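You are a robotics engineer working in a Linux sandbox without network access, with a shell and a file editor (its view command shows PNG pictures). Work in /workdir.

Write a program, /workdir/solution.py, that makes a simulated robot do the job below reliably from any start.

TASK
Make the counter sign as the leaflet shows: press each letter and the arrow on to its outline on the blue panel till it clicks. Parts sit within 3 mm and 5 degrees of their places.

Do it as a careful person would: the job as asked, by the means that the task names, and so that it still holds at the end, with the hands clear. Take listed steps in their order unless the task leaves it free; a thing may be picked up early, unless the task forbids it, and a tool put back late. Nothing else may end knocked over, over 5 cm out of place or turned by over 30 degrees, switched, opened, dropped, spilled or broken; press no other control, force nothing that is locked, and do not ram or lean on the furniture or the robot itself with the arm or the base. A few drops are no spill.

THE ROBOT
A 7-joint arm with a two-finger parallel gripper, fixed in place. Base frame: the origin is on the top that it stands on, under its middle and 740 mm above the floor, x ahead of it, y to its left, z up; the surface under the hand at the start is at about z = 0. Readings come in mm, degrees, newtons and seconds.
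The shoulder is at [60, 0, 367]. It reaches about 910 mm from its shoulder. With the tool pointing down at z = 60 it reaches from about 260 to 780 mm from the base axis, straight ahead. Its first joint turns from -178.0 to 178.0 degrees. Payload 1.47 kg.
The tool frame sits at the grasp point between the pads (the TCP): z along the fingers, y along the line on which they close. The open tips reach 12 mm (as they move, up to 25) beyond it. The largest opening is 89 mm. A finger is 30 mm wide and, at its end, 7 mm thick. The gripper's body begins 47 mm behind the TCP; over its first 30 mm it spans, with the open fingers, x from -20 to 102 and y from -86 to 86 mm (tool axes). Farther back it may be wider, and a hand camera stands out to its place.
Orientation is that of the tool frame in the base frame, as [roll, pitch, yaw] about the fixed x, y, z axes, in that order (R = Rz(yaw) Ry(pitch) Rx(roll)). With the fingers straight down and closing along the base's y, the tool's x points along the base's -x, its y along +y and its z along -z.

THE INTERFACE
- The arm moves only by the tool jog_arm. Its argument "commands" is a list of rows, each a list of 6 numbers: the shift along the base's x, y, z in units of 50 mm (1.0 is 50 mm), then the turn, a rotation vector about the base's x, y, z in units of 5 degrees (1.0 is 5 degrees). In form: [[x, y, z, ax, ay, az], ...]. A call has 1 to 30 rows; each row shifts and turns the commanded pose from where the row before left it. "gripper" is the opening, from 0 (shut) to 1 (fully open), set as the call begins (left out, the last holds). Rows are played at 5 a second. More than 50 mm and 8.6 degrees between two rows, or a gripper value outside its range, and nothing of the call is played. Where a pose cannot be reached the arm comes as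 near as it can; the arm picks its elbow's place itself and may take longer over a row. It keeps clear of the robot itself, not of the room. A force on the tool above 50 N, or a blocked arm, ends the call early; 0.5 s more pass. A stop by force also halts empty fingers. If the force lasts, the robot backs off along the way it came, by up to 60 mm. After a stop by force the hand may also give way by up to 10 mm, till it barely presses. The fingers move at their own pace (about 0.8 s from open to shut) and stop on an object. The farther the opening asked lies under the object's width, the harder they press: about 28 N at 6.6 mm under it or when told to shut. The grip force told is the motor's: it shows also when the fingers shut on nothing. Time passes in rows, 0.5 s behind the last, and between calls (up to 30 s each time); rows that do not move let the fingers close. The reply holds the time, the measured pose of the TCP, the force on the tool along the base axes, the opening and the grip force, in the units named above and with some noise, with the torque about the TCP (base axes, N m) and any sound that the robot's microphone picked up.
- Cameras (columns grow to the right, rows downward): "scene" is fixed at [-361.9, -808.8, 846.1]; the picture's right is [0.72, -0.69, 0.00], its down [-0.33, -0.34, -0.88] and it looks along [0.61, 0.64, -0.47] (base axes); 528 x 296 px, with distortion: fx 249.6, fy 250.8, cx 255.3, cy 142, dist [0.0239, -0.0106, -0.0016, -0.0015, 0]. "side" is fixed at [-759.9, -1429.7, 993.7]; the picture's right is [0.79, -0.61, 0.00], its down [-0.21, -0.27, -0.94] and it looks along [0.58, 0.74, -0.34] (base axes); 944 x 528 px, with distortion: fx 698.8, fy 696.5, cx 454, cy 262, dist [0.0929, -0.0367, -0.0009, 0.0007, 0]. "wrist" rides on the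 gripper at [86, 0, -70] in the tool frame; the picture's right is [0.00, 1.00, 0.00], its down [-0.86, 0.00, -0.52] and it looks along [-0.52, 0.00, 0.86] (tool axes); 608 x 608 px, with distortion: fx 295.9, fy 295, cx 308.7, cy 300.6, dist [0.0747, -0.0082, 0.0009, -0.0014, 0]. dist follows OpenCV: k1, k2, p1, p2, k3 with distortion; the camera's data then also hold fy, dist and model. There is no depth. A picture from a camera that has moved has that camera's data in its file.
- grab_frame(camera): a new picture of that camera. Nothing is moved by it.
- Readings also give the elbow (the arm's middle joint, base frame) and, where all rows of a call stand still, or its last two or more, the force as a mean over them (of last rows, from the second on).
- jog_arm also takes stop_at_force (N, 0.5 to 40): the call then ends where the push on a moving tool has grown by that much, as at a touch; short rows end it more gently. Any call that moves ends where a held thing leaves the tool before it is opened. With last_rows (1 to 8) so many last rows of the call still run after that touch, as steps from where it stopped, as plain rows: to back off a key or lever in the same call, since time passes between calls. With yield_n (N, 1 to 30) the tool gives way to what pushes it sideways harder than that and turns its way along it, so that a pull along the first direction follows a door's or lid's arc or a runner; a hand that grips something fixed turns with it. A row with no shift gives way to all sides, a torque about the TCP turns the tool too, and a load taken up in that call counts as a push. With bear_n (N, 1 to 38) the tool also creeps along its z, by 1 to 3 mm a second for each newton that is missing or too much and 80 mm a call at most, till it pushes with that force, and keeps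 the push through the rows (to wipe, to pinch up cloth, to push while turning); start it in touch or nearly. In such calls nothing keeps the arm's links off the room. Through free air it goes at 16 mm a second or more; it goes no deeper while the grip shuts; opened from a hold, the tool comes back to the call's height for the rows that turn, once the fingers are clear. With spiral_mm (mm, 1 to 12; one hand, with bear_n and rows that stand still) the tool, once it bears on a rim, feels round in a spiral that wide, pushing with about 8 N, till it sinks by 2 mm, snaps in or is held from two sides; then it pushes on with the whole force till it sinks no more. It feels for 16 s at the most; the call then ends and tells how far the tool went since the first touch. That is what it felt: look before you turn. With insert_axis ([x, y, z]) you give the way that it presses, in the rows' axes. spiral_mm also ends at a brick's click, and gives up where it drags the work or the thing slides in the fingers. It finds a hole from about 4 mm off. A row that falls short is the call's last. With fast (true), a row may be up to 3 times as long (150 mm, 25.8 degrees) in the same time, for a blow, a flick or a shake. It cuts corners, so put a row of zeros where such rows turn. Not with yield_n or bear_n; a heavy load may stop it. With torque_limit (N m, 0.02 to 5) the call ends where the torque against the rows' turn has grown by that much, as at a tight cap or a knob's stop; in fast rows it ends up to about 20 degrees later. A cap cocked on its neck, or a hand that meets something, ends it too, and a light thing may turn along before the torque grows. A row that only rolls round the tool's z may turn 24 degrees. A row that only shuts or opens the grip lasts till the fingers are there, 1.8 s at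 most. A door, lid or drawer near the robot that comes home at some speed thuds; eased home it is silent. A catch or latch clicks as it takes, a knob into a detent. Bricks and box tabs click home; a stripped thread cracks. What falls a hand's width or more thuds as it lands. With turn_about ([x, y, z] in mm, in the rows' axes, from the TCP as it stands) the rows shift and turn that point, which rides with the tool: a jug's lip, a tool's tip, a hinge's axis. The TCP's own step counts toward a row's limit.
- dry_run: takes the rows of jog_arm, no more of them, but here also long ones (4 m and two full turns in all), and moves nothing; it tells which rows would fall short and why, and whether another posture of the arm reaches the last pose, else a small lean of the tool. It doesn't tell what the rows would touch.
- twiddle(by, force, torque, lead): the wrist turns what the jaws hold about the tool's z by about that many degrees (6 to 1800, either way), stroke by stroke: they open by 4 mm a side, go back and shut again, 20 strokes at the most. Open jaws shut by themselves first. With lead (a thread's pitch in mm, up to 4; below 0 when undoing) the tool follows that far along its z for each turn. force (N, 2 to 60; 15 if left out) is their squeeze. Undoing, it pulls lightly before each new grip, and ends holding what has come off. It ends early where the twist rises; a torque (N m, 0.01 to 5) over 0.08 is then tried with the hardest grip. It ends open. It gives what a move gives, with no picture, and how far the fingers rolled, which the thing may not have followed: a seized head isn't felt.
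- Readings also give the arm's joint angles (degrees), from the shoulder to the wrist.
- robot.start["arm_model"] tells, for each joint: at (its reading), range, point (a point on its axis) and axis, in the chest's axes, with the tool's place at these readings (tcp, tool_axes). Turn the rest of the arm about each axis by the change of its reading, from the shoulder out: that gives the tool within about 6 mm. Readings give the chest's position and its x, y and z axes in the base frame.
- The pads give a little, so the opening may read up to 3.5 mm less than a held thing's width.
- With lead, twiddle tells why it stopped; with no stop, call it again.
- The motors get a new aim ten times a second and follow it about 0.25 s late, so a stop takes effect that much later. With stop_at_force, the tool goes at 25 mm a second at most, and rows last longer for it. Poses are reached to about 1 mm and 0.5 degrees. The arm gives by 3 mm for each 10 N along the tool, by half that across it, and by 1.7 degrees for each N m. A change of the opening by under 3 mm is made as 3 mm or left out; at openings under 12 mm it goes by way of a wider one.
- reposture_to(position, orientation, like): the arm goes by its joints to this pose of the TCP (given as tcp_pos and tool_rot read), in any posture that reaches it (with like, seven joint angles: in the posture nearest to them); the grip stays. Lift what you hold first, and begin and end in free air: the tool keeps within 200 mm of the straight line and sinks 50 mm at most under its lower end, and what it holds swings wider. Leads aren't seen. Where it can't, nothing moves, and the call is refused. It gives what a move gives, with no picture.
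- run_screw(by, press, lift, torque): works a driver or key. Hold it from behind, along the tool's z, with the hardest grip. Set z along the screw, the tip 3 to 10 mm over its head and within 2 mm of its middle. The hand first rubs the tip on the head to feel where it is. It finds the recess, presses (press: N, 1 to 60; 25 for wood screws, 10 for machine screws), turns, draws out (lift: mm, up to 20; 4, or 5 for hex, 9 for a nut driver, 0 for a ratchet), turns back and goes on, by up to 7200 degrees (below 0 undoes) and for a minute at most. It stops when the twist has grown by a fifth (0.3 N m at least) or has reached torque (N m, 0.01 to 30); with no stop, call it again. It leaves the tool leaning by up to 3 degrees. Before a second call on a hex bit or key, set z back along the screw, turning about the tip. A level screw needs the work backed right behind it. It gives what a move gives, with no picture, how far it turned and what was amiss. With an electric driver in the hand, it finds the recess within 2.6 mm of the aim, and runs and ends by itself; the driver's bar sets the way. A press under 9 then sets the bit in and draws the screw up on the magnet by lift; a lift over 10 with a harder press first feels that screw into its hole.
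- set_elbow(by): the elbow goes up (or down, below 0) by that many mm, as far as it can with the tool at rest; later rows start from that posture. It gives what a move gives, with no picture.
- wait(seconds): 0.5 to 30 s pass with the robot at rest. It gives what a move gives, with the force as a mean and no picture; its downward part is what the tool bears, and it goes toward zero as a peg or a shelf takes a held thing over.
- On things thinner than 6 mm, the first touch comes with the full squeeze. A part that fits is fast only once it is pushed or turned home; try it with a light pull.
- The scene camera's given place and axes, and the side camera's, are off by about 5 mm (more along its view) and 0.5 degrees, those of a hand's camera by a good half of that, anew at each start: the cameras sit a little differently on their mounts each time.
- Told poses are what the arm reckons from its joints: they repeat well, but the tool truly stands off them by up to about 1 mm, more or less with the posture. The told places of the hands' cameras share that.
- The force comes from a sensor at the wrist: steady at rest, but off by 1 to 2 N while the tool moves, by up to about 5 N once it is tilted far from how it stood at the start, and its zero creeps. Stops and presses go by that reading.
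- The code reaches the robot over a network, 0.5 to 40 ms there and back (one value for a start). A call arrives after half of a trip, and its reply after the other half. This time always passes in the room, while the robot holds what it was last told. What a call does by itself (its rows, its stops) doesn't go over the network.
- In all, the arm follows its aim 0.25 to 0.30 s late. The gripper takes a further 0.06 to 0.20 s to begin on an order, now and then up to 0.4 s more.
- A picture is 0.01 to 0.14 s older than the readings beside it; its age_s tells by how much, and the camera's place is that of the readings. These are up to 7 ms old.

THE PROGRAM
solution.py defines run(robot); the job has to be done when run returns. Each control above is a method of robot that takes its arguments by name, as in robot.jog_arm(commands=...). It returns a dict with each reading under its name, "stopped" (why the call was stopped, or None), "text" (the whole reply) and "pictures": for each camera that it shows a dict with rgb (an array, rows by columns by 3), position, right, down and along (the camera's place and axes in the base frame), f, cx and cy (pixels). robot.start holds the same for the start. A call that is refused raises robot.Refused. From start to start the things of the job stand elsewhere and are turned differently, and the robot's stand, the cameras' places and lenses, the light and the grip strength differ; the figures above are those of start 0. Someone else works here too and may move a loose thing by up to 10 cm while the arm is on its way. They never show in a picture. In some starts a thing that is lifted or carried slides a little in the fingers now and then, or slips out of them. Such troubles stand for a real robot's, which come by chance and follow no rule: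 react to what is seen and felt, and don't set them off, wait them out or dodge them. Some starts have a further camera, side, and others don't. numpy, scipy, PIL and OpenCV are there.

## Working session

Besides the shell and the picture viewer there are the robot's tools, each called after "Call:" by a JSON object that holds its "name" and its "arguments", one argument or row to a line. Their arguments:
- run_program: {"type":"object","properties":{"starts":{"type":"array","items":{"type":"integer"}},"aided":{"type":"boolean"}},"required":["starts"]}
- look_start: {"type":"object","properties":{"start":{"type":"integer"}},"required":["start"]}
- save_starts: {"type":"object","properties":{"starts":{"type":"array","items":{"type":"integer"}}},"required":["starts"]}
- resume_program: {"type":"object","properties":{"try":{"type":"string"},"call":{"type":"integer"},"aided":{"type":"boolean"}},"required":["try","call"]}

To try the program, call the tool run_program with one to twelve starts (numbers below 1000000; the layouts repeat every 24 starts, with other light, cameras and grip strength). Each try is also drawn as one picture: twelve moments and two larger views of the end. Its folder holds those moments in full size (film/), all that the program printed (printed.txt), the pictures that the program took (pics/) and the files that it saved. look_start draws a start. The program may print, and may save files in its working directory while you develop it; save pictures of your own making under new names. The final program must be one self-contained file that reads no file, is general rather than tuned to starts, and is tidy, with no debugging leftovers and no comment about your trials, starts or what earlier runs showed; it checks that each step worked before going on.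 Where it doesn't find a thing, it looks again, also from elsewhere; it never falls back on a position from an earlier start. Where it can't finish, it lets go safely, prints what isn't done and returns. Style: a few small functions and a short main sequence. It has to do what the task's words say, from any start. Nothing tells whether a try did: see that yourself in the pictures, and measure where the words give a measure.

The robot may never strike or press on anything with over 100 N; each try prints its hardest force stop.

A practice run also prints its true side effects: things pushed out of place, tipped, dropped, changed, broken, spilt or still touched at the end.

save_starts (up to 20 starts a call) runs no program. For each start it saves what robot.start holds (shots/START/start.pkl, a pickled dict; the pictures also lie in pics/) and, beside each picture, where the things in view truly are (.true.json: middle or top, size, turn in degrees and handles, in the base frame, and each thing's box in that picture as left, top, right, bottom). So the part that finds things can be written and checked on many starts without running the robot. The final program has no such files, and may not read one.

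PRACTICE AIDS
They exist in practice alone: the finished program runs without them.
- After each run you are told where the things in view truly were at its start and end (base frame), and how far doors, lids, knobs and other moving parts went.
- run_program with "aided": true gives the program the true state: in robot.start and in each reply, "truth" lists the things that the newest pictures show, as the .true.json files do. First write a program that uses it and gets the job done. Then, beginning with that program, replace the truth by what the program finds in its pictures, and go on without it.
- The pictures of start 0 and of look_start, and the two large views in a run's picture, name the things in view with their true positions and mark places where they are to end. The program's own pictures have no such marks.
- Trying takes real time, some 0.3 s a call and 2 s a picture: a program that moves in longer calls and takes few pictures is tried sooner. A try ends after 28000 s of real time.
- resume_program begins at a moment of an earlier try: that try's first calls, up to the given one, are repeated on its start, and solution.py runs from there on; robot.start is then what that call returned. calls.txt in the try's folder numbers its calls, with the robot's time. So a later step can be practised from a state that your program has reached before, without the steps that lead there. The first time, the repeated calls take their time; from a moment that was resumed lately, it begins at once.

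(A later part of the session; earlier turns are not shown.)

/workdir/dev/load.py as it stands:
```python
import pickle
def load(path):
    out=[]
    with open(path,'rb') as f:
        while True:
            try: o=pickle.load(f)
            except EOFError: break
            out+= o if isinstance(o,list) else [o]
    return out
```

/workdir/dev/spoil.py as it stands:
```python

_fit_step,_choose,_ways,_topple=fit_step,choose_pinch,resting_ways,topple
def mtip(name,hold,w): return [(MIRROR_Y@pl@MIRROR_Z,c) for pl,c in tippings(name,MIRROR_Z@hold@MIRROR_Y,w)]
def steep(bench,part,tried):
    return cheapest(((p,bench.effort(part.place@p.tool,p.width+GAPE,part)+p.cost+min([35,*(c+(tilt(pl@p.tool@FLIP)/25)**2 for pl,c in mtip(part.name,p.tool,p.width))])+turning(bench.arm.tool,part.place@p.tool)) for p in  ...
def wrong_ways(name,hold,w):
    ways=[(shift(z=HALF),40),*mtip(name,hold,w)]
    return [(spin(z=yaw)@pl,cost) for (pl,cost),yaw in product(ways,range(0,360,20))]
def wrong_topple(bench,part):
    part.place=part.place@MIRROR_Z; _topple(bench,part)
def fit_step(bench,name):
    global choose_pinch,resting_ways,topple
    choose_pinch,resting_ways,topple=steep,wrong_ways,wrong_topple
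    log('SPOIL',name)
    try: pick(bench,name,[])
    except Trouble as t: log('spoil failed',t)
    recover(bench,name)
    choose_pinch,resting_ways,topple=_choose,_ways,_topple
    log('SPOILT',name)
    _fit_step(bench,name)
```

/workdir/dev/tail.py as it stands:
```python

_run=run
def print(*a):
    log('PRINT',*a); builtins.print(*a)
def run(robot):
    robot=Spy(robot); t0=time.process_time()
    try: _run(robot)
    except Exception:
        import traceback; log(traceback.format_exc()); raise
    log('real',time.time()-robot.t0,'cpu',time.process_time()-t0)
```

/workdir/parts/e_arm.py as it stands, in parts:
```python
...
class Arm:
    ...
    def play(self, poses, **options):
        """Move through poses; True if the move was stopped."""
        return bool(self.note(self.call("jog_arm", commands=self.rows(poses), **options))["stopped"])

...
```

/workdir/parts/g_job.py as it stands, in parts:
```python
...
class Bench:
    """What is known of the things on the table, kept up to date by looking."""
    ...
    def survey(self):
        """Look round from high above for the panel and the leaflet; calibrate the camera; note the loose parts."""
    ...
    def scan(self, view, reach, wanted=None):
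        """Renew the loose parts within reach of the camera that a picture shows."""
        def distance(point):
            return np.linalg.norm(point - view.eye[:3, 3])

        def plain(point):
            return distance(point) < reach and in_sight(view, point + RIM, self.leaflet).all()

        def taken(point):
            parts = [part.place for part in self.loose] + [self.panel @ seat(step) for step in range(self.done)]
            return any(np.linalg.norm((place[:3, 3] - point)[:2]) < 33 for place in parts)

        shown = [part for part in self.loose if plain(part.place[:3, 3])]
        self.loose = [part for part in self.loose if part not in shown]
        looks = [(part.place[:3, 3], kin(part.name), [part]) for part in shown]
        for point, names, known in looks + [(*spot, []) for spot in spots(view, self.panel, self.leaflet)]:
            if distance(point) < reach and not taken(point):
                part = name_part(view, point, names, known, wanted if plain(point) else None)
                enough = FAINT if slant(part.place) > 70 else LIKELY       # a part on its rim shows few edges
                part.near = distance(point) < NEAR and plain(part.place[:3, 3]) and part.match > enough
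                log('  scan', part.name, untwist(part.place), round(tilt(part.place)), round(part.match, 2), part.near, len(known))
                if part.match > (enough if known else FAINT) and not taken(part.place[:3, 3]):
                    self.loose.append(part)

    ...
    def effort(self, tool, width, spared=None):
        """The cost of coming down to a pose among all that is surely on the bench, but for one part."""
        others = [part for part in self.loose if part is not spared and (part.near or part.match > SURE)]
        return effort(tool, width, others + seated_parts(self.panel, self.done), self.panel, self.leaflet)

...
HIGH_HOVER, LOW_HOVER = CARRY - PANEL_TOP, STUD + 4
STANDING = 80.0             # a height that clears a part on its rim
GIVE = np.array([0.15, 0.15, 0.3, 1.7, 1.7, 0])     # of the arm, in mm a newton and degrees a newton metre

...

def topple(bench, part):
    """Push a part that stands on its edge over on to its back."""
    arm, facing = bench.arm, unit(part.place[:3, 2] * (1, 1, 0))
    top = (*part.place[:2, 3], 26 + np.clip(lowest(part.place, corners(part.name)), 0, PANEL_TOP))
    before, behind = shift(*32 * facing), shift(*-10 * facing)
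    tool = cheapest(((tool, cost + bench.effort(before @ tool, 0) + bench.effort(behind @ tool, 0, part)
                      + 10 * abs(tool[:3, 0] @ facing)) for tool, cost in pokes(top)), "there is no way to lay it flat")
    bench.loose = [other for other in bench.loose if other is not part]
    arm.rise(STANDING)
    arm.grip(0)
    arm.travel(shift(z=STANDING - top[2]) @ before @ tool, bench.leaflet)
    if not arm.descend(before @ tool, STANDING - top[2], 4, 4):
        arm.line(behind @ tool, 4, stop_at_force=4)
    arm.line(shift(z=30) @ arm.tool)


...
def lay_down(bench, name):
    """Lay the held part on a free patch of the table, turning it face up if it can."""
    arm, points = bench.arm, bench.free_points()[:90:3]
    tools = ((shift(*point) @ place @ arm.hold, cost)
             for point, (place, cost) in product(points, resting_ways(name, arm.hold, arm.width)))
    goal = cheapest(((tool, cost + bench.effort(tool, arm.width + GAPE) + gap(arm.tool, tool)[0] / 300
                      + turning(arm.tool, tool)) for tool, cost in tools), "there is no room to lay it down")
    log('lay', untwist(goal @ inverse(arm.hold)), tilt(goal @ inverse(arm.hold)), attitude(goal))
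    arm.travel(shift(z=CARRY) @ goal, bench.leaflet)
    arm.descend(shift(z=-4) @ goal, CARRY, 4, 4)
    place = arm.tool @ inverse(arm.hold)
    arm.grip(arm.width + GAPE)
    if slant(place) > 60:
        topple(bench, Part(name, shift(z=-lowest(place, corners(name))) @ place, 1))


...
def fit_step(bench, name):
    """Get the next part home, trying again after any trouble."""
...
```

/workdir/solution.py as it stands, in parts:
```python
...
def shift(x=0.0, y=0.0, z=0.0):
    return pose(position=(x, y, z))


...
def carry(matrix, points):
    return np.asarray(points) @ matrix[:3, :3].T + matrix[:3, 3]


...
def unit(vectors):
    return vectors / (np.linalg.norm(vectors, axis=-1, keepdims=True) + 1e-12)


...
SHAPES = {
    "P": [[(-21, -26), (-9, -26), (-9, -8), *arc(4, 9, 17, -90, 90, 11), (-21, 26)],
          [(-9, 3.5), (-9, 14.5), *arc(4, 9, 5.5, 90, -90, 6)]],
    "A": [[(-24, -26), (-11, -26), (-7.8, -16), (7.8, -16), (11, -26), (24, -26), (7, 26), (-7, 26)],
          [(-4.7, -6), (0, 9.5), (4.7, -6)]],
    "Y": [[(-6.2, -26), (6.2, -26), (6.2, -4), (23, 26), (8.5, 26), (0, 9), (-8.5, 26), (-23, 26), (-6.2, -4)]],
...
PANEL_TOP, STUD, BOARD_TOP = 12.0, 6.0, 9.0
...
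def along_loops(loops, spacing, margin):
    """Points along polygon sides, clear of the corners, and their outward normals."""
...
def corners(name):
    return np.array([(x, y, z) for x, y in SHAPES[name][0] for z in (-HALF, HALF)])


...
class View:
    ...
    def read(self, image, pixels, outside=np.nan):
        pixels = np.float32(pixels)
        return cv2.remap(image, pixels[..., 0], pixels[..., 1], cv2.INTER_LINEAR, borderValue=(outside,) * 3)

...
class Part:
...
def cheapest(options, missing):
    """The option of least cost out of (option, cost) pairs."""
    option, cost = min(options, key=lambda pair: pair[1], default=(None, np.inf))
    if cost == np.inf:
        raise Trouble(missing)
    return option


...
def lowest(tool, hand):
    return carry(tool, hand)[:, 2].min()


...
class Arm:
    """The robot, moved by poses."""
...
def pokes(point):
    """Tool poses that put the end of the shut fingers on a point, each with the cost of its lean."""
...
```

Call:
{"name": "run_program", "arguments": {
  "starts": [107,85,86,88,89,90,92,93,94,95]
}}

```text
start 107: the program ran to its end; ended at 397 s after 326 calls; force stops 0; side effects: none; picture: runs/021_start107/film.png
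truly, at the start (base frame, mm): blue sign panel middle [506.0, -62.0, 9.0], turned 132.0 degrees; letter p middle [658.0, -203.0, 17.0], turned -127.0 degrees; letter a middle [604.0, -259.0, 17.0], turned -80.0 degrees; letter y middle [293.0, 53.0, 17.0], turned -161.0 degrees; sign arrow middle [319.0, 220.0, 17.0], turned -120.0 degrees; letter h middle [726.0, -152.0, 16.0], turned 4.0 degrees; letter e middle [681.0, -335.0, 17.0], turned 114.0 degrees; letter r middle [223.0, 92.0, 17.0], turned 135.0 degrees; letter e middle [387.0, 144.0, 17.0], turned 64.0 degrees; counter sign leaflet middle [276.0, -213.0, 133.0], turned 138.0 degrees; right letter board middle [301.0, 125.0, 5.0], turned 136.0 degrees; left letter board middle [696.0, -258.0, 5.0], turned 135.0 degrees
truly, at the end (base frame, mm): blue sign panel middle [506.0, -62.0, 9.0], turned 132.0 degrees; letter p middle [540.0, -160.0, 20.0], turned 132.0 degrees; letter a middle [498.0, -112.0, 20.0], turned 132.0 degrees; letter y middle [455.0, -65.0, 20.0], turned 131.0 degrees; sign arrow middle [412.0, -17.0, 20.0], turned 132.0 degrees; letter h middle [600.0, -107.0, 20.0], turned -48.0 degrees; letter e middle [557.0, -59.0, 20.0], turned 132.0 degrees; letter r middle [514.0, -11.0, 20.0], turned 132.0 degrees; letter e middle [472.0, 36.0, 20.0], turned 132.0 degrees; counter sign leaflet middle [276.0, -213.0, 133.0], turned 138.0 degrees; left letter board middle [696.0, -258.0, 5.0], turned 135.0 degrees; right letter board middle [301.0, 125.0, 5.0], turned 136.0 degrees
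truly, parts that move: brown spares carton left bottom flap turns from 90 (shut) to 0 (open) degrees: 0 at the start, 0 to 0 on the way, 0 at the end; brown spares carton back bottom flap turns from 90 (shut) to 0 (open) degrees: 0 at the start, 0 to 0 on the way, 0 at the end
The sign is made: all parts have clicked home.

start 85: the program ran to its end; ended at 428 s after 346 calls; force stops 0; side effects: none; picture: runs/021_start85/film.png
truly, at the start (base frame, mm): blue sign panel middle [459.0, 36.0, 9.0], turned 125.0 degrees; letter p middle [646.0, -79.0, 17.0], turned -108.0 degrees; letter a middle [591.0, -216.0, 17.0], turned -132.0 degrees; letter y middle [248.0, 137.0, 17.0], turned -165.0 degrees; sign arrow middle [198.0, 298.0, 15.0], turned -105.0 degrees; letter h middle [691.0, -157.0, 17.0], turned 83.0 degrees; letter e middle [614.0, -313.0, 15.0], turned -165.0 degrees; letter r middle [191.0, 187.0, 17.0], turned -143.0 degrees; letter e middle [298.0, 188.0, 17.0], turned -126.0 degrees; counter sign leaflet middle [316.0, -229.0, 133.0], turned 127.0 degrees; left letter board middle [626.0, -186.0, 5.0], turned 137.0 degrees
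truly, at the end (base frame, mm): blue sign panel middle [459.0, 36.0, 9.0], turned 125.0 degrees; letter p middle [482.0, -65.0, 20.0], turned 125.0 degrees; letter a middle [445.0, -13.0, 20.0], turned 125.0 degrees; letter y middle [408.0, 39.0, 20.0], turned 125.0 degrees; sign arrow middle [371.0, 92.0, 20.0], turned 125.0 degrees; letter h middle [547.0, -19.0, 20.0], turned -55.0 degrees; letter e middle [510.0, 33.0, 20.0], turned 125.0 degrees; letter r middle [473.0, 86.0, 20.0], turned 125.0 degrees; letter e middle [436.0, 138.0, 20.0], turned 125.0 degrees; counter sign leaflet middle [316.0, -229.0, 133.0], turned 127.0 degrees; left letter board middle [626.0, -186.0, 5.0], turned 137.0 degrees; right letter board middle [241.0, 202.0, 5.0], turned 133.0 degrees
truly, parts that move: brown spares carton left bottom flap turns from 90 (shut) to 0 (open) degrees: 0 at the start, 0 to 0 on the way, 0 at the end; brown spares carton front bottom flap turns from 90 (shut) to 0 (open) degrees: 0 at the start, 0 to 0 on the way, 0 at the end; brown spares carton back bottom flap turns from 90 (shut) to 0 (open) degrees: 0 at the start, 0 to 0 on the way, 0 at the end
E: the fingers did not close on it
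The sign is made: all parts have clicked home.

start 86: the program ran to its end; ended at 454 s after 376 calls; force stops 0; side effects: none; picture: runs/021_start86/film.png
truly, at the start (base frame, mm): blue sign panel middle [522.0, -112.0, 9.0], turned -53.0 degrees; letter p middle [754.0, -202.0, 17.0], turned 68.0 degrees; letter a middle [671.0, -281.0, 17.0], turned 120.0 degrees; letter y middle [285.0, 28.0, 17.0], turned -123.0 degrees; sign arrow middle [349.0, 153.0, 17.0], turned 140.0 degrees; letter h middle [808.0, -335.0, 17.0], turned 64.0 degrees; letter e middle [725.0, -404.0, 17.0], turned 61.0 degrees; letter r middle [273.0, 112.0, 17.0], turned 127.0 degrees; letter e middle [398.0, 104.0, 17.0], turned 124.0 degrees; counter sign leaflet middle [380.0, -340.0, 133.0], turned 132.0 degrees; right letter board middle [336.0, 108.0, 5.0], turned 132.0 degrees
truly, at the end (base frame, mm): blue sign panel middle [523.0, -112.0, 9.0], turned -53.0 degrees; letter p middle [497.0, -11.0, 20.0], turned -53.0 degrees; letter a middle [536.0, -62.0, 20.0], turned -54.0 degrees; letter y middle [574.0, -113.0, 20.0], turned -53.0 degrees; sign arrow middle [612.0, -165.0, 20.0], turned -54.0 degrees; letter h middle [433.0, -59.0, 20.0], turned -53.0 degrees; letter e middle [471.0, -110.0, 20.0], turned -53.0 degrees; letter r middle [510.0, -162.0, 20.0], turned -53.0 degrees; letter e middle [548.0, -213.0, 20.0], turned -53.0 degrees; counter sign leaflet middle [380.0, -340.0, 133.0], turned 132.0 degrees; left letter board middle [732.0, -290.0, 5.0], turned 127.0 degrees; right letter board middle [336.0, 108.0, 5.0], turned 132.0 degrees
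truly, parts that move: brown spares carton left bottom flap turns from 90 (shut) to 0 (open) degrees: 0 at the start, 0 to 0 on the way, 0 at the end; brown spares carton back bottom flap turns from 90 (shut) to 0 (open) degrees: 0 at the start, 0 to 0 on the way, 0 at the end
R: the part slipped out of the fingers
The sign is made: all parts have clicked home.

start 88: the program ran to its end; ended at 449 s after 354 calls; force stops 0; side effects: none; picture: runs/021_start88/film.png
truly, at the start (base frame, mm): blue sign panel middle [506.0, -139.0, 9.0], turned -42.0 degrees; letter p middle [694.0, -324.0, 17.0], turned -44.0 degrees; letter a middle [617.0, -407.0, 17.0], turned -80.0 degrees; letter y middle [264.0, -115.0, 14.0], turned -58.0 degrees; sign arrow middle [279.0, 88.0, 17.0], turned -112.0 degrees; letter h middle [766.0, -363.0, 17.0], turned -5.0 degrees; letter e middle [693.0, -471.0, 17.0], turned 77.0 degrees; letter r middle [219.0, 15.0, 17.0], turned 129.0 degrees; letter e middle [344.0, 11.0, 17.0], turned 126.0 degrees; counter sign leaflet middle [348.0, -392.0, 133.0], turned 136.0 degrees; right letter board middle [282.0, 13.0, 5.0], turned 134.0 degrees; left letter board middle [669.0, -370.0, 5.0], turned 138.0 degrees
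truly, at the end (base frame, mm): blue sign panel middle [506.0, -139.0, 9.0], turned -42.0 degrees; letter p middle [463.0, -45.0, 20.0], turned -42.0 degrees; letter a middle [510.0, -88.0, 20.0], turned -42.0 degrees; letter y middle [557.0, -131.0, 20.0], turned -42.0 degrees; sign arrow middle [605.0, -174.0, 20.0], turned -43.0 degrees; letter h middle [409.0, -104.0, 20.0], turned 138.0 degrees; letter e middle [456.0, -147.0, 20.0], turned -42.0 degrees; letter r middle [504.0, -191.0, 20.0], turned -42.0 degrees; letter e middle [550.0, -233.0, 20.0], turned -42.0 degrees; counter sign leaflet middle [348.0, -392.0, 133.0], turned 136.0 degrees; right letter board middle [282.0, 13.0, 5.0], turned 134.0 degrees; left letter board middle [666.0, -370.0, 5.0], turned 140.0 degrees
P: the part slipped out of the fingers
The sign is made: all parts have clicked home.

start 89: the program ran to its end; ended at 389 s after 330 calls; force stops 0; side effects: none; picture: runs/021_start89/film.png
truly, at the start (base frame, mm): blue sign panel middle [391.0, 311.0, 9.0], turned -179.0 degrees; letter p middle [625.0, 389.0, 17.0], turned -110.0 degrees; letter a middle [597.0, 259.0, 17.0], turned 29.0 degrees; letter y middle [169.0, 266.0, 17.0], turned -174.0 degrees; sign arrow middle [35.0, 379.0, 17.0], turned 138.0 degrees; letter h middle [733.0, 399.0, 16.0], turned -64.0 degrees; letter e middle [679.0, 269.0, 17.0], turned -79.0 degrees; letter r middle [92.0, 290.0, 17.0], turned -137.0 degrees; letter e middle [171.0, 409.0, 15.0], turned 168.0 degrees; counter sign leaflet middle [449.0, 60.0, 133.0], turned -174.0 degrees; right letter board middle [125.0, 310.0, 5.0], turned -180.0 degrees
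truly, at the end (base frame, mm): blue sign panel middle [391.0, 311.0, 9.0], turned -179.0 degrees; letter p middle [488.0, 273.0, 20.0], turned -179.0 degrees; letter a middle [424.0, 272.0, 20.0], turned -179.0 degrees; letter y middle [360.0, 271.0, 20.0], turned -178.0 degrees; sign arrow middle [295.0, 269.0, 20.0], turned -179.0 degrees; letter h middle [486.0, 353.0, 20.0], turned -179.0 degrees; letter e middle [422.0, 352.0, 20.0], turned -179.0 degrees; letter r middle [357.0, 351.0, 20.0], turned -179.0 degrees; letter e middle [294.0, 349.0, 20.0], turned -179.0 degrees; counter sign leaflet middle [449.0, 60.0, 133.0], turned -174.0 degrees; right letter board middle [125.0, 310.0, 5.0], turned -180.0 degrees; left letter board middle [679.0, 307.0, 5.0], turned 175.0 degrees
The sign is made: all parts have clicked home.

start 90: the simulator could not run this start; take another

start 92: the program ran to its end; ended at 400 s after 326 calls; force stops 0; side effects: none; picture: runs/021_start92/film.png
truly, at the start (base frame, mm): blue sign panel middle [537.0, -99.0, 9.0], turned 135.0 degrees; letter p middle [672.0, -235.0, 17.0], turned -66.0 degrees; letter a middle [631.0, -317.0, 17.0], turned 179.0 degrees; letter y middle [280.0, 25.0, 17.0], turned 94.0 degrees; sign arrow middle [327.0, 135.0, 17.0], turned -31.0 degrees; letter h middle [768.0, -306.0, 17.0], turned 4.0 degrees; letter e middle [708.0, -405.0, 15.0], turned -135.0 degrees; letter r middle [248.0, 121.0, 17.0], turned 120.0 degrees; letter e middle [396.0, 73.0, 17.0], turned 48.0 degrees; right letter board middle [310.0, 109.0, 5.0], turned 125.0 degrees
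truly, at the end (base frame, mm): blue sign panel middle [537.0, -99.0, 9.0], turned 135.0 degrees; letter p middle [577.0, -195.0, 20.0], turned 135.0 degrees; letter a middle [532.0, -150.0, 20.0], turned 135.0 degrees; letter y middle [487.0, -105.0, 20.0], turned 136.0 degrees; sign arrow middle [441.0, -59.0, 20.0], turned 135.0 degrees; letter h middle [634.0, -139.0, 20.0], turned -45.0 degrees; letter e middle [588.0, -94.0, 20.0], turned 135.0 degrees; letter r middle [542.0, -48.0, 20.0], turned 135.0 degrees; letter e middle [498.0, -3.0, 20.0], turned 135.0 degrees; counter sign leaflet middle [357.0, -275.0, 133.0], turned 134.0 degrees; left letter board middle [732.0, -294.0, 5.0], turned 135.0 degrees; right letter board middle [310.0, 109.0, 5.0], turned 125.0 degrees
truly, parts that move: brown spares carton left bottom flap turns from 90 (shut) to 0 (open) degrees: 0 at the start, 0 to 0 on the way, 0 at the end; brown spares carton front bottom flap turns from 90 (shut) to 0 (open) degrees: 0 at the start, 0 to 0 on the way, 0 at the end; brown spares carton back bottom flap turns from 90 (shut) to 0 (open) degrees: 0 at the start, 0 to 0 on the way, 0 at the end; brown spares carton right bottom flap turns from 90 (shut) to 0 (open) degrees: -0 at the start, -0 to -0 on the way, -0 at the end
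The sign is made: all parts have clicked home.

start 93: the program ran to its end; ended at 416 s after 334 calls; force stops 0; side effects: none; picture: runs/021_start93/film.png
truly, at the start (base frame, mm): blue sign panel middle [458.0, -80.0, 9.0], turned 133.0 degrees; letter p middle [666.0, -198.0, 17.0], turned 122.0 degrees; letter a middle [572.0, -317.0, 17.0], turned -14.0 degrees; letter y middle [226.0, 0.0, 17.0], turned -108.0 degrees; sign arrow middle [217.0, 179.0, 17.0], turned -42.0 degrees; letter h middle [744.0, -317.0, 17.0], turned -66.0 degrees; letter e middle [706.0, -383.0, 15.0], turned 128.0 degrees; letter r middle [190.0, 97.0, 17.0], turned 126.0 degrees; letter e middle [260.0, 72.0, 17.0], turned -75.0 degrees; right letter board middle [253.0, 92.0, 5.0], turned 131.0 degrees
truly, at the end (base frame, mm): blue sign panel middle [459.0, -81.0, 9.0], turned 133.0 degrees; letter p middle [494.0, -179.0, 20.0], turned 133.0 degrees; letter a middle [451.0, -132.0, 20.0], turned 133.0 degrees; letter y middle [408.0, -85.0, 20.0], turned 133.0 degrees; sign arrow middle [364.0, -37.0, 20.0], turned 132.0 degrees; letter h middle [553.0, -125.0, 20.0], turned -47.0 degrees; letter e middle [510.0, -78.0, 20.0], turned 132.0 degrees; letter r middle [466.0, -30.0, 20.0], turned 133.0 degrees; letter e middle [423.0, 17.0, 20.0], turned 133.0 degrees; counter sign leaflet middle [282.0, -279.0, 133.0], turned 137.0 degrees; right letter board middle [253.0, 92.0, 5.0], turned 131.0 degrees; left letter board middle [656.0, -299.0, 5.0], turned 131.0 degrees
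The sign is made: all parts have clicked home.

start 94: the program ran to its end; ended at 552 s after 420 calls; force stops 0; side effects: none; picture: runs/021_start94/film.png
truly, at the start (base frame, mm): blue sign panel middle [249.0, 322.0, 9.0], turned 7.0 degrees; letter p middle [211.0, 500.0, 17.0], turned -21.0 degrees; letter a middle [287.0, 526.0, 17.0], turned 157.0 degrees; letter y middle [344.0, 71.0, 17.0], turned -79.0 degrees; sign arrow middle [333.0, -68.0, 16.0], turned -89.0 degrees; letter h middle [307.0, 640.0, 17.0], turned -41.0 degrees; letter e middle [373.0, 629.0, 17.0], turned -11.0 degrees; letter r middle [329.0, -1.0, 17.0], turned 87.0 degrees; letter e middle [221.0, 93.0, 17.0], turned -54.0 degrees; counter sign leaflet middle [536.0, 355.0, 133.0], turned -93.0 degrees; right letter board middle [304.0, 23.0, 5.0], turned -85.0 degrees; left letter board middle [293.0, 571.0, 5.0], turned -98.0 degrees
truly, at the end (base frame, mm): blue sign panel middle [249.0, 322.0, 9.0], turned 7.0 degrees; letter p middle [149.0, 350.0, 20.0], turned 7.0 degrees; letter a middle [212.0, 357.0, 20.0], turned 7.0 degrees; letter y middle [276.0, 365.0, 20.0], turned 7.0 degrees; sign arrow middle [340.0, 373.0, 20.0], turned 7.0 degrees; letter h middle [159.0, 270.0, 20.0], turned -173.0 degrees; letter e middle [222.0, 278.0, 20.0], turned 7.0 degrees; letter r middle [287.0, 286.0, 20.0], turned 7.0 degrees; letter e middle [349.0, 294.0, 20.0], turned 7.0 degrees; counter sign leaflet middle [536.0, 355.0, 133.0], turned -93.0 degrees; left letter board middle [293.0, 571.0, 5.0], turned -98.0 degrees; right letter board middle [304.0, 23.0, 5.0], turned -85.0 degrees
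P: the part slipped out of the fingers
P: it stood on its edge
P: it stood on its edge
Y: the part slipped out of the fingers
E: the part slipped out of the fingers
The sign is made: all parts have clicked home.

start 95: the program ran to its end; ended at 444 s after 371 calls; force stops 0; side effects: none; picture: runs/021_start95/film.png
truly, at the start (base frame, mm): blue sign panel middle [310.0, -400.0, 9.0], turned 90.0 degrees; letter p middle [399.0, -593.0, 15.0], turned -62.0 degrees; letter a middle [244.0, -643.0, 17.0], turned 93.0 degrees; letter y middle [208.0, -166.0, 13.0], turned -6.0 degrees; sign arrow middle [352.0, -50.0, 17.0], turned 106.0 degrees; letter h middle [382.0, -763.0, 17.0], turned 20.0 degrees; letter e middle [265.0, -738.0, 17.0], turned -138.0 degrees; letter r middle [362.0, -145.0, 17.0], turned 24.0 degrees; letter e middle [336.0, -217.0, 17.0], turned -73.0 degrees; right letter board middle [310.0, -125.0, 5.0], turned 90.0 degrees; counter sign leaflet middle [77.0, -479.0, 133.0], turned 95.0 degrees
truly, at the end (base frame, mm): blue sign panel middle [310.0, -400.0, 9.0], turned 90.0 degrees; letter p middle [270.0, -496.0, 20.0], turned 90.0 degrees; letter a middle [270.0, -432.0, 20.0], turned 90.0 degrees; letter y middle [270.0, -368.0, 20.0], turned 90.0 degrees; sign arrow middle [270.0, -304.0, 20.0], turned 90.0 degrees; letter h middle [350.0, -496.0, 20.0], turned -90.0 degrees; letter e middle [350.0, -432.0, 20.0], turned 90.0 degrees; letter r middle [350.0, -367.0, 20.0], turned 90.0 degrees; letter e middle [350.0, -304.0, 20.0], turned 90.0 degrees; counter sign leaflet middle [77.0, -479.0, 133.0], turned 95.0 degrees; left letter board middle [300.0, -668.0, 5.0], turned 88.0 degrees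; right letter board middle [310.0, -125.0, 5.0], turned 90.0 degrees
truly, parts that move: brown spares carton left bottom flap turns from 90 (shut) to 0 (open) degrees: 0 at the start, 0 to 0 on the way, 0 at the end; brown spares carton front bottom flap turns from 90 (shut) to 0 (open) degrees: 0 at the start, 0 to 0 on the way, 0 at the end; brown spares carton back bottom flap turns from 90 (shut) to 0 (open) degrees: 0 at the start, 0 to 0 on the way, 0 at the end
H: it cannot be seated as it is held
R: the fingers did not close on it
The sign is made: all parts have clicked home.
```

```bash
cd /workdir && n=$(grep -n "slipped" runs/021_start94/log.txt | head -1 | cut -d: -f1); sed -n "$((n-8)),$((n+75))p" runs/021_start94/log.txt | cut -c1-230 | sed 's/q=\[[^]]*\]//;s/M=\[[^]]*\]//;s/commands/c/' | grep -v "dry every"; python3 dev/press.py 021 | awk '/mean/ || $3>=36'; cat dev/shots.py
```

```text
  [33] jog_ {'c': 1, 'gripper': 0.63} t=68.7 p=[214.4, 508.1, 65.6] r=[-179.8, 0.1, 68.9] F=[-0.2, 0.1, -0.5]  w=56.0/0.1  mean force: [-0.26, 0.18, -0.5]
  [34] jog_ {'c': 8, 'stop_at_force': 5} t=70.8 p=[214.3, 508.5, 35.2] r=[-179.7, 0.0, 68.9] F=[0.3, -0.1, -0.5]  w=56.0/0.0  
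grasp off [ 0.43  0.11  0.32  0.31  0.22 -0.04]
  [35] jog_ {'c': 1, 'gripper': 0.0} t=72.5 p=[214.1, 508.4, 35.3] r=[179.7, 0.3, 68.8] F=[0.0, 0.0, -0.1]  w=42.0/27.8  mean force: [0.1, -0.02, -0.11]
width 42.0 42.0
  [36] jog_ {'c': 3} t=73.7 p=[213.9, 508.1, 68.3] r=[179.7, 0.3, 68.8] F=[0.0, 0.0, -0.4]  w=42.0/28.1  
  [38] jog_ {'c': 6} t=75.4 p=[148.0, 358.3, 68.7] r=[179.7, 0.0, 96.9] F=[0.4, 0.2, -0.2]  w=28.5/1.4  stopped in row 6: the held thing left the tool; the commanded pose i
PRINT P: the part slipped out of the fingers
  [39] jog_ {'c': 2} t=76.4 p=[147.6, 358.1, 86.6] r=[179.8, 0.1, 96.8] F=[0.1, 0.1, -0.2]  w=0.0/22.4  
  [40] jog_ {'c': 1, 'gripper': 1.0} t=78.2 p=[147.7, 358.2, 86.4] r=[179.8, 0.1, 96.8] F=[0.0, 0.2, -0.2]  w=88.8/0.1  mean force: [0.08, 0.15, -0.16]
  [42] jog_ {'c': 2} t=79.2 p=[150.1, 346.0, 172.8] r=[-179.9, -0.5, 100.8] F=[0.1, 0.0, -0.5]  w=88.8/0.0  
  [43] grab
  scan P [177.72 262.25  24.56  50.44 -77.33 -35.34] 90 0.36 False 0
  scan Y [182.91 344.34  17.05  17.1  -15.2   69.13] 21 0.2 False 0
  scan P [164.04 447.33  25.76 -86.83  13.52 -13.67] 88 0.58 True 0
  [44] jog_ {'c': 1} t=94.3 p=[150.1, 346.4, 173.0] r=[-179.9, -0.3, 100.8] F=[0.1, 0.0, -0.4]  w=88.8/0.1  mean force: [0.06, 0.05, -0.46]
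  [45] jog_ {'c': 1, 'gripper': 0.0} t=95.9 p=[150.1, 346.4, 172.9] r=[-179.9, -0.3, 100.8] F=[0.0, 0.0, -0.5]  w=0.0/21.3  mean force: [0.05, 0.06, -0.46]
  [47] jog_ {'c': 8} t=98.1 p=[161.6, 412.0, 138.5] r=[179.9, 0.4, 44.0] F=[0.0, 0.2, -0.3]  w=0.0/21.8  
  [48] jog_ {'c': 8} t=100.2 p=[173.6, 477.9, 104.9] r=[180.0, -0.4, -13.1] F=[0.2, 0.1, -0.2]  w=0.0/22.1  
  [49] jog_ {'c': 15, 'stop_at_force': 4} t=103.8 p=[174.2, 477.9, 49.7] r=[179.9, 0.1, -13.0] F=[0.1, 0.2, -0.4]  w=0.0/22.0  
  [50] jog_ {'c': 11, 'stop_at_force': 4} t=106.6 p=[161.3, 438.3, 51.6] r=[-180.0, 0.1, -13.0] F=[0.1, 0.2, -0.4]  w=0.0/22.2  
  [51] jog_ {'c': 2} t=107.5 p=[161.3, 437.8, 81.1] r=[-179.9, 0.1, -13.1] F=[0.0, 0.1, -0.5]  w=0.0/22.5  
PRINT P: it stood on its edge
  [52] jog_ {'c': 1} t=108.3 p=[161.3, 438.1, 86.1] r=[-180.0, 0.1, -13.1] F=[0.1, -0.2, -0.3]  w=0.0/22.1  
  [53] jog_ {'c': 1, 'gripper': 1.0} t=109.9 p=[161.4, 438.3, 86.1] r=[-180.0, 0.1, -13.1] F=[0.1, -0.1, -0.4]  w=88.5/0.1  mean force: [0.07, -0.07, -0.38]
  [55] jog_ {'c': 6} t=111.7 p=[159.9, 445.4, 173.6] r=[180.0, 0.0, 27.1] F=[0.1, 0.3, -0.1]  w=88.5/0.0  
  [56] grab
  scan Y [268.32 307.32  17.34  21.31  -2.56   8.93] 21 0.22 False 0
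  scan Y [ 259.57  381.54   17.28  -12.35  -23.65 -107.94] 23 0.32 False 0
  scan P [154.19 424.57  24.22 -89.06  13.97 -14.46] 90 0.83 True 0
  [57] jog_ {'c': 1} t=127.1 p=[160.2, 445.2, 173.3] r=[180.0, 0.0, 26.9] F=[0.0, 0.0, -0.3]  w=88.5/0.0  mean force: [0.08, 0.03, -0.34]
  [58] jog_ {'c': 1, 'gripper': 0.0} t=128.8 p=[160.2, 445.2, 173.2] r=[180.0, 0.0, 26.9] F=[0.1, 0.0, -0.5]  w=0.0/21.9  mean force: [0.05, 0.02, -0.36]
  [60] jog_ {'c': 7} t=130.8 p=[161.8, 449.2, 148.9] r=[180.0, 0.0, 72.3] F=[0.2, 0.2, -0.3]  w=0.0/21.9  
  [61] jog_ {'c': 7} t=132.8 p=[163.1, 451.8, 125.8] r=[-179.6, 0.0, 118.8] F=[0.0, 0.1, -0.6]  w=0.0/21.8  
  [62] jog_ {'c': 6} t=134.7 p=[164.0, 454.9, 105.2] r=[179.8, 0.1, 157.3] F=[0.1, 0.1, -0.3]  w=0.0/22.0  
  [63] jog_ {'c': 15, 'stop_at_force': 4} t=138.2 p=[164.4, 454.7, 49.9] r=[179.8, 0.1, 157.2] F=[0.0, -0.1, -0.3]  w=0.0/21.4  
  [64] jog_ {'c': 11, 'stop_at_force': 4} t=141.6 p=[150.8, 416.0, 52.2] r=[-179.7, -0.2, 157.7] F=[0.1, 0.2, 2.3]  w=0.0/21.5  stopped in row 11: the force on the tool c
  [65] jog_ {'c': 2} t=142.5 p=[151.0, 415.6, 80.7] r=[-179.7, -0.3, 157.7] F=[-0.2, 0.1, -0.6]  w=0.0/21.1  
PRINT P: it stood on its edge
  [66] jog_ {'c': 1} t=143.3 p=[151.1, 415.8, 87.0] r=[-179.7, -0.3, 157.6] F=[0.1, 0.0, -0.5]  w=0.0/21.7  
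  [67] jog_ {'c': 1, 'gripper': 1.0} t=145.1 p=[151.2, 416.2, 87.0] r=[-179.7, -0.3, 157.7] F=[0.1, 0.0, -0.6]  w=88.8/0.1  mean force: [0.09, 0.01, -0.49]
  [69] jog_ {'c': 4} t=146.6 p=[156.4, 421.0, 173.6] r=[179.8, 0.0, 127.3] F=[0.3, -0.1, -0.2]  w=88.8/0.1  
  [70] grab
  scan A [287.46 527.79  17.26  -0.3    0.02 156.91] 0 0.9 True 1
  scan P [ 151.95  317.21   25.69 -103.01  -53.43  103.96] 93 0.37 False 0
  scan P [149.04 413.18  16.9  -18.47  -2.85   9.05] 19 0.85 True 0
pinch 0 0.0 34.0 0.8819024713428619 (array([-8.09, 16.83,  0.  ]), np.float64(-68.52669043224317))
  [72] jog_ {'c': 8} t=156.3 p=[156.1, 425.2, 131.0] r=[174.9, 7.4, 68.2] F=[0.1, 0.1, 0.1]  w=88.8/0.1  
  [73] jog_ {'c': 8} t=158.5 p=[154.0, 429.3, 89.7] r=[161.2, -1.0, 9.0] F=[-0.1, 0.2, 0.1]  w=88.8/0.1  
  [74] jog_ {'c': 1, 'gripper': 0.7} t=159.7 p=[154.0, 429.5, 89.8] r=[161.2, -1.0, 9.1] F=[0.1, 0.1, 0.3]  w=62.0/0.0  mean force: [0.1, 0.04, 0.3]
  [75] grab
hover P [148.64 412.51  17.81 -23.72  -0.97   8.27] 24 0.879036921001377 1.2000163068107084 5.611341879767695
pinch 144 11.999999999999943 60.010226110435 1.158002456421199 (array([ 4.16, 19.08, -0.  ]), np.float64(72.46489700827708))
  [77] jog_ {'c': 7} t=162.6 p=[152.4, 424.3, 91.2] r=[170.4, 15.0, 57.2] F=[-0.4, 0.3, 0.1]  w=62.0/0.1  
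  [78] jog_ {'c': 7} t=164.5 p=[151.2, 419.8, 91.3] r=[-169.9, 16.2, 109.4] F=[-0.3, 0.3, 0.1]  w=62.0/0.0  
  [79] jog_ {'c': 6} t=166.3 p=[150.0, 416.3, 91.7] r=[-160.6, 1.3, 150.8] F=[-0.7, 0.5, 0.1]  w=62.0/0.1  
  [80] jog_ {'c': 1, 'gripper': 0.83} t=167.2 p=[150.0, 416.3, 91.6] r=[-160.6, 1.4, 150.7] F=[-0.7, 0.5, 0.0]  w=74.0/0.1  mean force: [-0.67, 0.47, 0.08]
  [81] grab
hover P [148.81 412.45  17.7  -23.32  -1.2    8.28] 23 0.8917862459196361 0.20743754837414616 0.45698741090807515
pinch 144 11.999999999999943 60.010226110435 1.158002456421199 (array([ 4.04, 18.64, -0.  ]), np.float64(72.53873200309657))
  [83] jog_ {'c': 2, 'gripper': 0.83} t=169.1 p=[149.1, 415.3, 66.7] r=[-160.9, 1.8, 150.7] F=[-1.1, 0.5, 0.2]  w=74.0/0.1  
  [84] jog_ {'c': 1, 'gripper': 0.83} t=169.9 p=[149.0, 415.2, 66.9] r=[-161.0, 1.8, 150.7] F=[-0.6, 0.4, 0.0]  w=74.0/0.1  mean force: [-0.59, 0.26, 0.04]
  [85] jog_ {'c': 8, 'stop_at_force': 5} t=172.0 p=[149.6, 415.5, 36.3] r=[-160.9, 1.8, 150.7] F=[-0.5, 0.4, -0.1]  w=74.0/0.0  
grasp off [-0.02  0.2   0.3   0.1  -0.09 -0.01]
  [86] jog_ {'c': 1, 'gripper': 0.0} t=173.7 p=[149.5, 415.5, 36.2] r=[-160.9, 1.8, 150.7] F=[-0.4, 0.6, 0.2]  w=59.5/27.7  mean force: [-0.44, 0.48, 0.08]
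width 59.5 60.010226110435
  [87] jog_ {'c': 4} t=175.1 p=[148.9, 414.7, 77.7] r=[-160.9, 1.8, 150.7] F=[-0.4, 0.6, -0.3]  w=59.5/27.3  
  [89] jog_ {'c': 3} t=176.2 p=[151.1, 346.5, 68.2] r=[-179.9, -12.0, 151.1] F=[-0.4, 0.8, -1.2]  w=59.5/27.9  
  [90] grab
held [ 0.63  1.66 -0.39  1.09 -0.49  0.09] 0.8592638602342788
panel [249.7  322.72  12.09  -0.08  -0.03   7.07] 0.9385934663954739
lineup 30.0 1.2346521675831443 1.2022465310936385
  [92] jog_ {'c': 1} t=177.2 p=[150.8, 344.5, 48.9] r=[-178.7, -12.0, 150.4] F=[-0.5, 0.9, -1.3]  w=59.5/28.1  
P pre mean 22.7
A pre mean 26.4
Y pre mean 20.0
arrow pre mean 26.3
H pre mean 25.5
   021_start95 pre 36 post 39 lat 9 cop 3 1 lean 0 roll 0 True
E pre mean 23.9
   021_start89 pre 36 post 38 lat 8 cop 1 3 lean 0 roll 85 True
R pre mean 25.9
import sys; sys.path.insert(0,'/workdir/dev')
from load import load; from mont import mont
import cv2,numpy as np
d=sys.argv[1]; size=int(sys.argv[2]); ns=[int(a) for a in sys.argv[3:]]
ims=[]
for sh in load(f'/workdir/runs/{d}/shots.pkl'):
    if ns and sh['n'] not in ns: continue
    im=cv2.resize(np.uint8(sh['pic']['rgb'])[...,::-1],(size,size),interpolation=cv2.INTER_AREA); cv2.putText(im,str(sh['n']),(4,18),0,.6,(0,255,255),2); ims.append(im)
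mont(ims,min(len(ims),max(1,1600//size)),'/tmp/m.png')
```

```bash
cd /workdir && python3 - <<'E'
def rep(p,old,new):
    s=open(p).read(); assert old in s,old; open(p,'w').write(s.replace(old,new))
p='parts/g_job.py'
rep(p,'''def topple(bench, part):
    """Push a part that stands on its edge over on to its back."""
    arm, facing = bench.arm, unit(part.place[:3, 2] * (1, 1, 0))
    top = (*part.place[:2, 3], 26 + np.clip(lowest(part.place, corners(part.name)), 0, PANEL_TOP))
''','''def crest(part):
    """How high a part that stands on its edge is, over its middle."""
    rim = carry(part.place, along_loops(SHAPES[part.name][:1], 1, 0)[0])
    return rim[np.linalg.norm((rim - part.place[:3, 3])[:, :2], axis=1) < 12, 2].max()


def topple(bench, part, height):
    """Push a part that stands on its edge over on to its back, with the fingertips at this height."""
    arm, facing = bench.arm, unit(part.place[:3, 2] * (1, 1, 0))
    top = (*part.place[:2, 3], height)
''')
rep(p,"            topple(bench, part)\n","            topple(bench, part, max(crest(part) - 9, LOW_PUSH))\n")
rep(p,"topple(bench, Part(name, shift(z=-lowest(place, corners(name))) @ place, 1))","topple(bench, Part(name, place, 1), LOW_PUSH)")
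rep(p,"STANDING = 80.0             # a height that clears a part on its rim\n","STANDING = 80.0             # a height that clears a part on its edge\nLOW_PUSH = 26.0             # a height that meets a part on its edge and clears one that lies\n")
rep(p,"STANDING - top[2]","STANDING - height")
rep(p,'''    top = (*part.place[:2, 3], height)
''','')
rep(p,'''    tool = cheapest(((tool, cost + bench.effort(before @ tool, 0) + bench.effort(behind @ tool, 0, part)
                      + 10 * abs(tool[:3, 0] @ facing)) for tool, cost in pokes(top)), "there is no way to lay it flat")
''','''    tool = cheapest(((tool, cost + bench.effort(before @ tool, 0) + bench.effort(behind @ tool, 0, part)
                      + 10 * abs(tool[:3, 0] @ facing)) for tool, cost in pokes((*part.place[:2, 3], height))),
                    "there is no way to lay it flat")
''')
rep(p,"# a part on its rim shows few edges","# a part on its edge shows little")
E
sed -i 's/def wrong_topple(bench,part):/def wrong_topple(bench,part,h):/; s/_topple(bench,part)$/_topple(bench,part,h)/' dev/spoil.py; grep -n topple dev/spoil.py
sed -n '/^def crest/,/^def approach/p' parts/g_job.py
cat > dev/onestep.py <<'E'

def _run(robot):
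    bench=Bench(Arm(robot)); focus=bench.arm.tool[:3,3]
    bench.survey(); bench.source=focus
    fit_step(bench,'P')
E
cat parts/*.py dev/hook.py dev/tail.py dev/onestep.py > solution.py
```

```text
2:_fit_step,_choose,_ways,_topple=fit_step,choose_pinch,resting_ways,topple
9:def wrong_topple(bench,part,h):
10:    part.place=part.place@MIRROR_Z; _topple(bench,part,h)
12:    global choose_pinch,resting_ways,topple
13:    choose_pinch,resting_ways,topple=steep,wrong_ways,wrong_topple
18:    choose_pinch,resting_ways,topple=_choose,_ways,_topple
def crest(part):
    """How high a part that stands on its edge is, over its middle."""
    rim = carry(part.place, along_loops(SHAPES[part.name][:1], 1, 0)[0])
    return rim[np.linalg.norm((rim - part.place[:3, 3])[:, :2], axis=1) < 12, 2].max()


def topple(bench, part, height):
    """Push a part that stands on its edge over on to its back, with the fingertips at this height."""
    arm, facing = bench.arm, unit(part.place[:3, 2] * (1, 1, 0))
    before, behind = shift(*32 * facing), shift(*-10 * facing)
    tool = cheapest(((tool, cost + bench.effort(before @ tool, 0) + bench.effort(behind @ tool, 0, part)
                      + 10 * abs(tool[:3, 0] @ facing)) for tool, cost in pokes((*part.place[:2, 3], height))),
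                    "there is no way to lay it flat")
    bench.loose = [other for other in bench.loose if other is not part]
    arm.rise(STANDING)
    arm.grip(0)
    arm.travel(shift(z=STANDING - height) @ before @ tool, bench.leaflet)
    if not arm.descend(before @ tool, STANDING - height, 4, 4):
        arm.line(behind @ tool, 4, stop_at_force=4)
    arm.line(shift(z=30) @ arm.tool)


def approach(bench, name, tried):
```

Call:
{"name": "resume_program", "arguments": {
  "try": "021_start94",
  "call": 42
}}

```text
start 94: the program ran to its end; ended at 272 s after 92 calls; force stops 0; side effects: none; picture: runs/022_start94/film.png
truly, at the start (base frame, mm): blue sign panel middle [249.0, 322.0, 9.0], turned 7.0 degrees; letter p middle [211.0, 500.0, 17.0], turned -21.0 degrees; letter a middle [287.0, 526.0, 17.0], turned 157.0 degrees; letter y middle [344.0, 71.0, 17.0], turned -79.0 degrees; sign arrow middle [333.0, -68.0, 16.0], turned -89.0 degrees; letter h middle [307.0, 640.0, 17.0], turned -41.0 degrees; letter e middle [373.0, 629.0, 17.0], turned -11.0 degrees; letter r middle [329.0, -1.0, 17.0], turned 87.0 degrees; letter e middle [221.0, 93.0, 17.0], turned -54.0 degrees; counter sign leaflet middle [536.0, 355.0, 133.0], turned -93.0 degrees; right letter board middle [304.0, 23.0, 5.0], turned -85.0 degrees; left letter board middle [293.0, 571.0, 5.0], turned -98.0 degrees
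truly, at the end (base frame, mm): blue sign panel middle [249.0, 322.0, 9.0], turned 7.0 degrees; letter p middle [149.0, 350.0, 20.0], turned 7.0 degrees; letter a middle [287.0, 526.0, 17.0], turned 157.0 degrees; letter y middle [344.0, 71.0, 17.0], turned -79.0 degrees; sign arrow middle [333.0, -68.0, 16.0], turned -89.0 degrees; letter h middle [307.0, 640.0, 17.0], turned -41.0 degrees; letter e middle [373.0, 629.0, 17.0], turned -11.0 degrees; letter r middle [329.0, -1.0, 17.0], turned 87.0 degrees; letter e middle [221.0, 93.0, 17.0], turned -54.0 degrees; left letter board middle [293.0, 571.0, 5.0], turned -98.0 degrees; right letter board middle [304.0, 23.0, 5.0], turned -85.0 degrees; counter sign leaflet middle [536.0, 355.0, 133.0], turned -93.0 degrees
P: it stood on its edge
```

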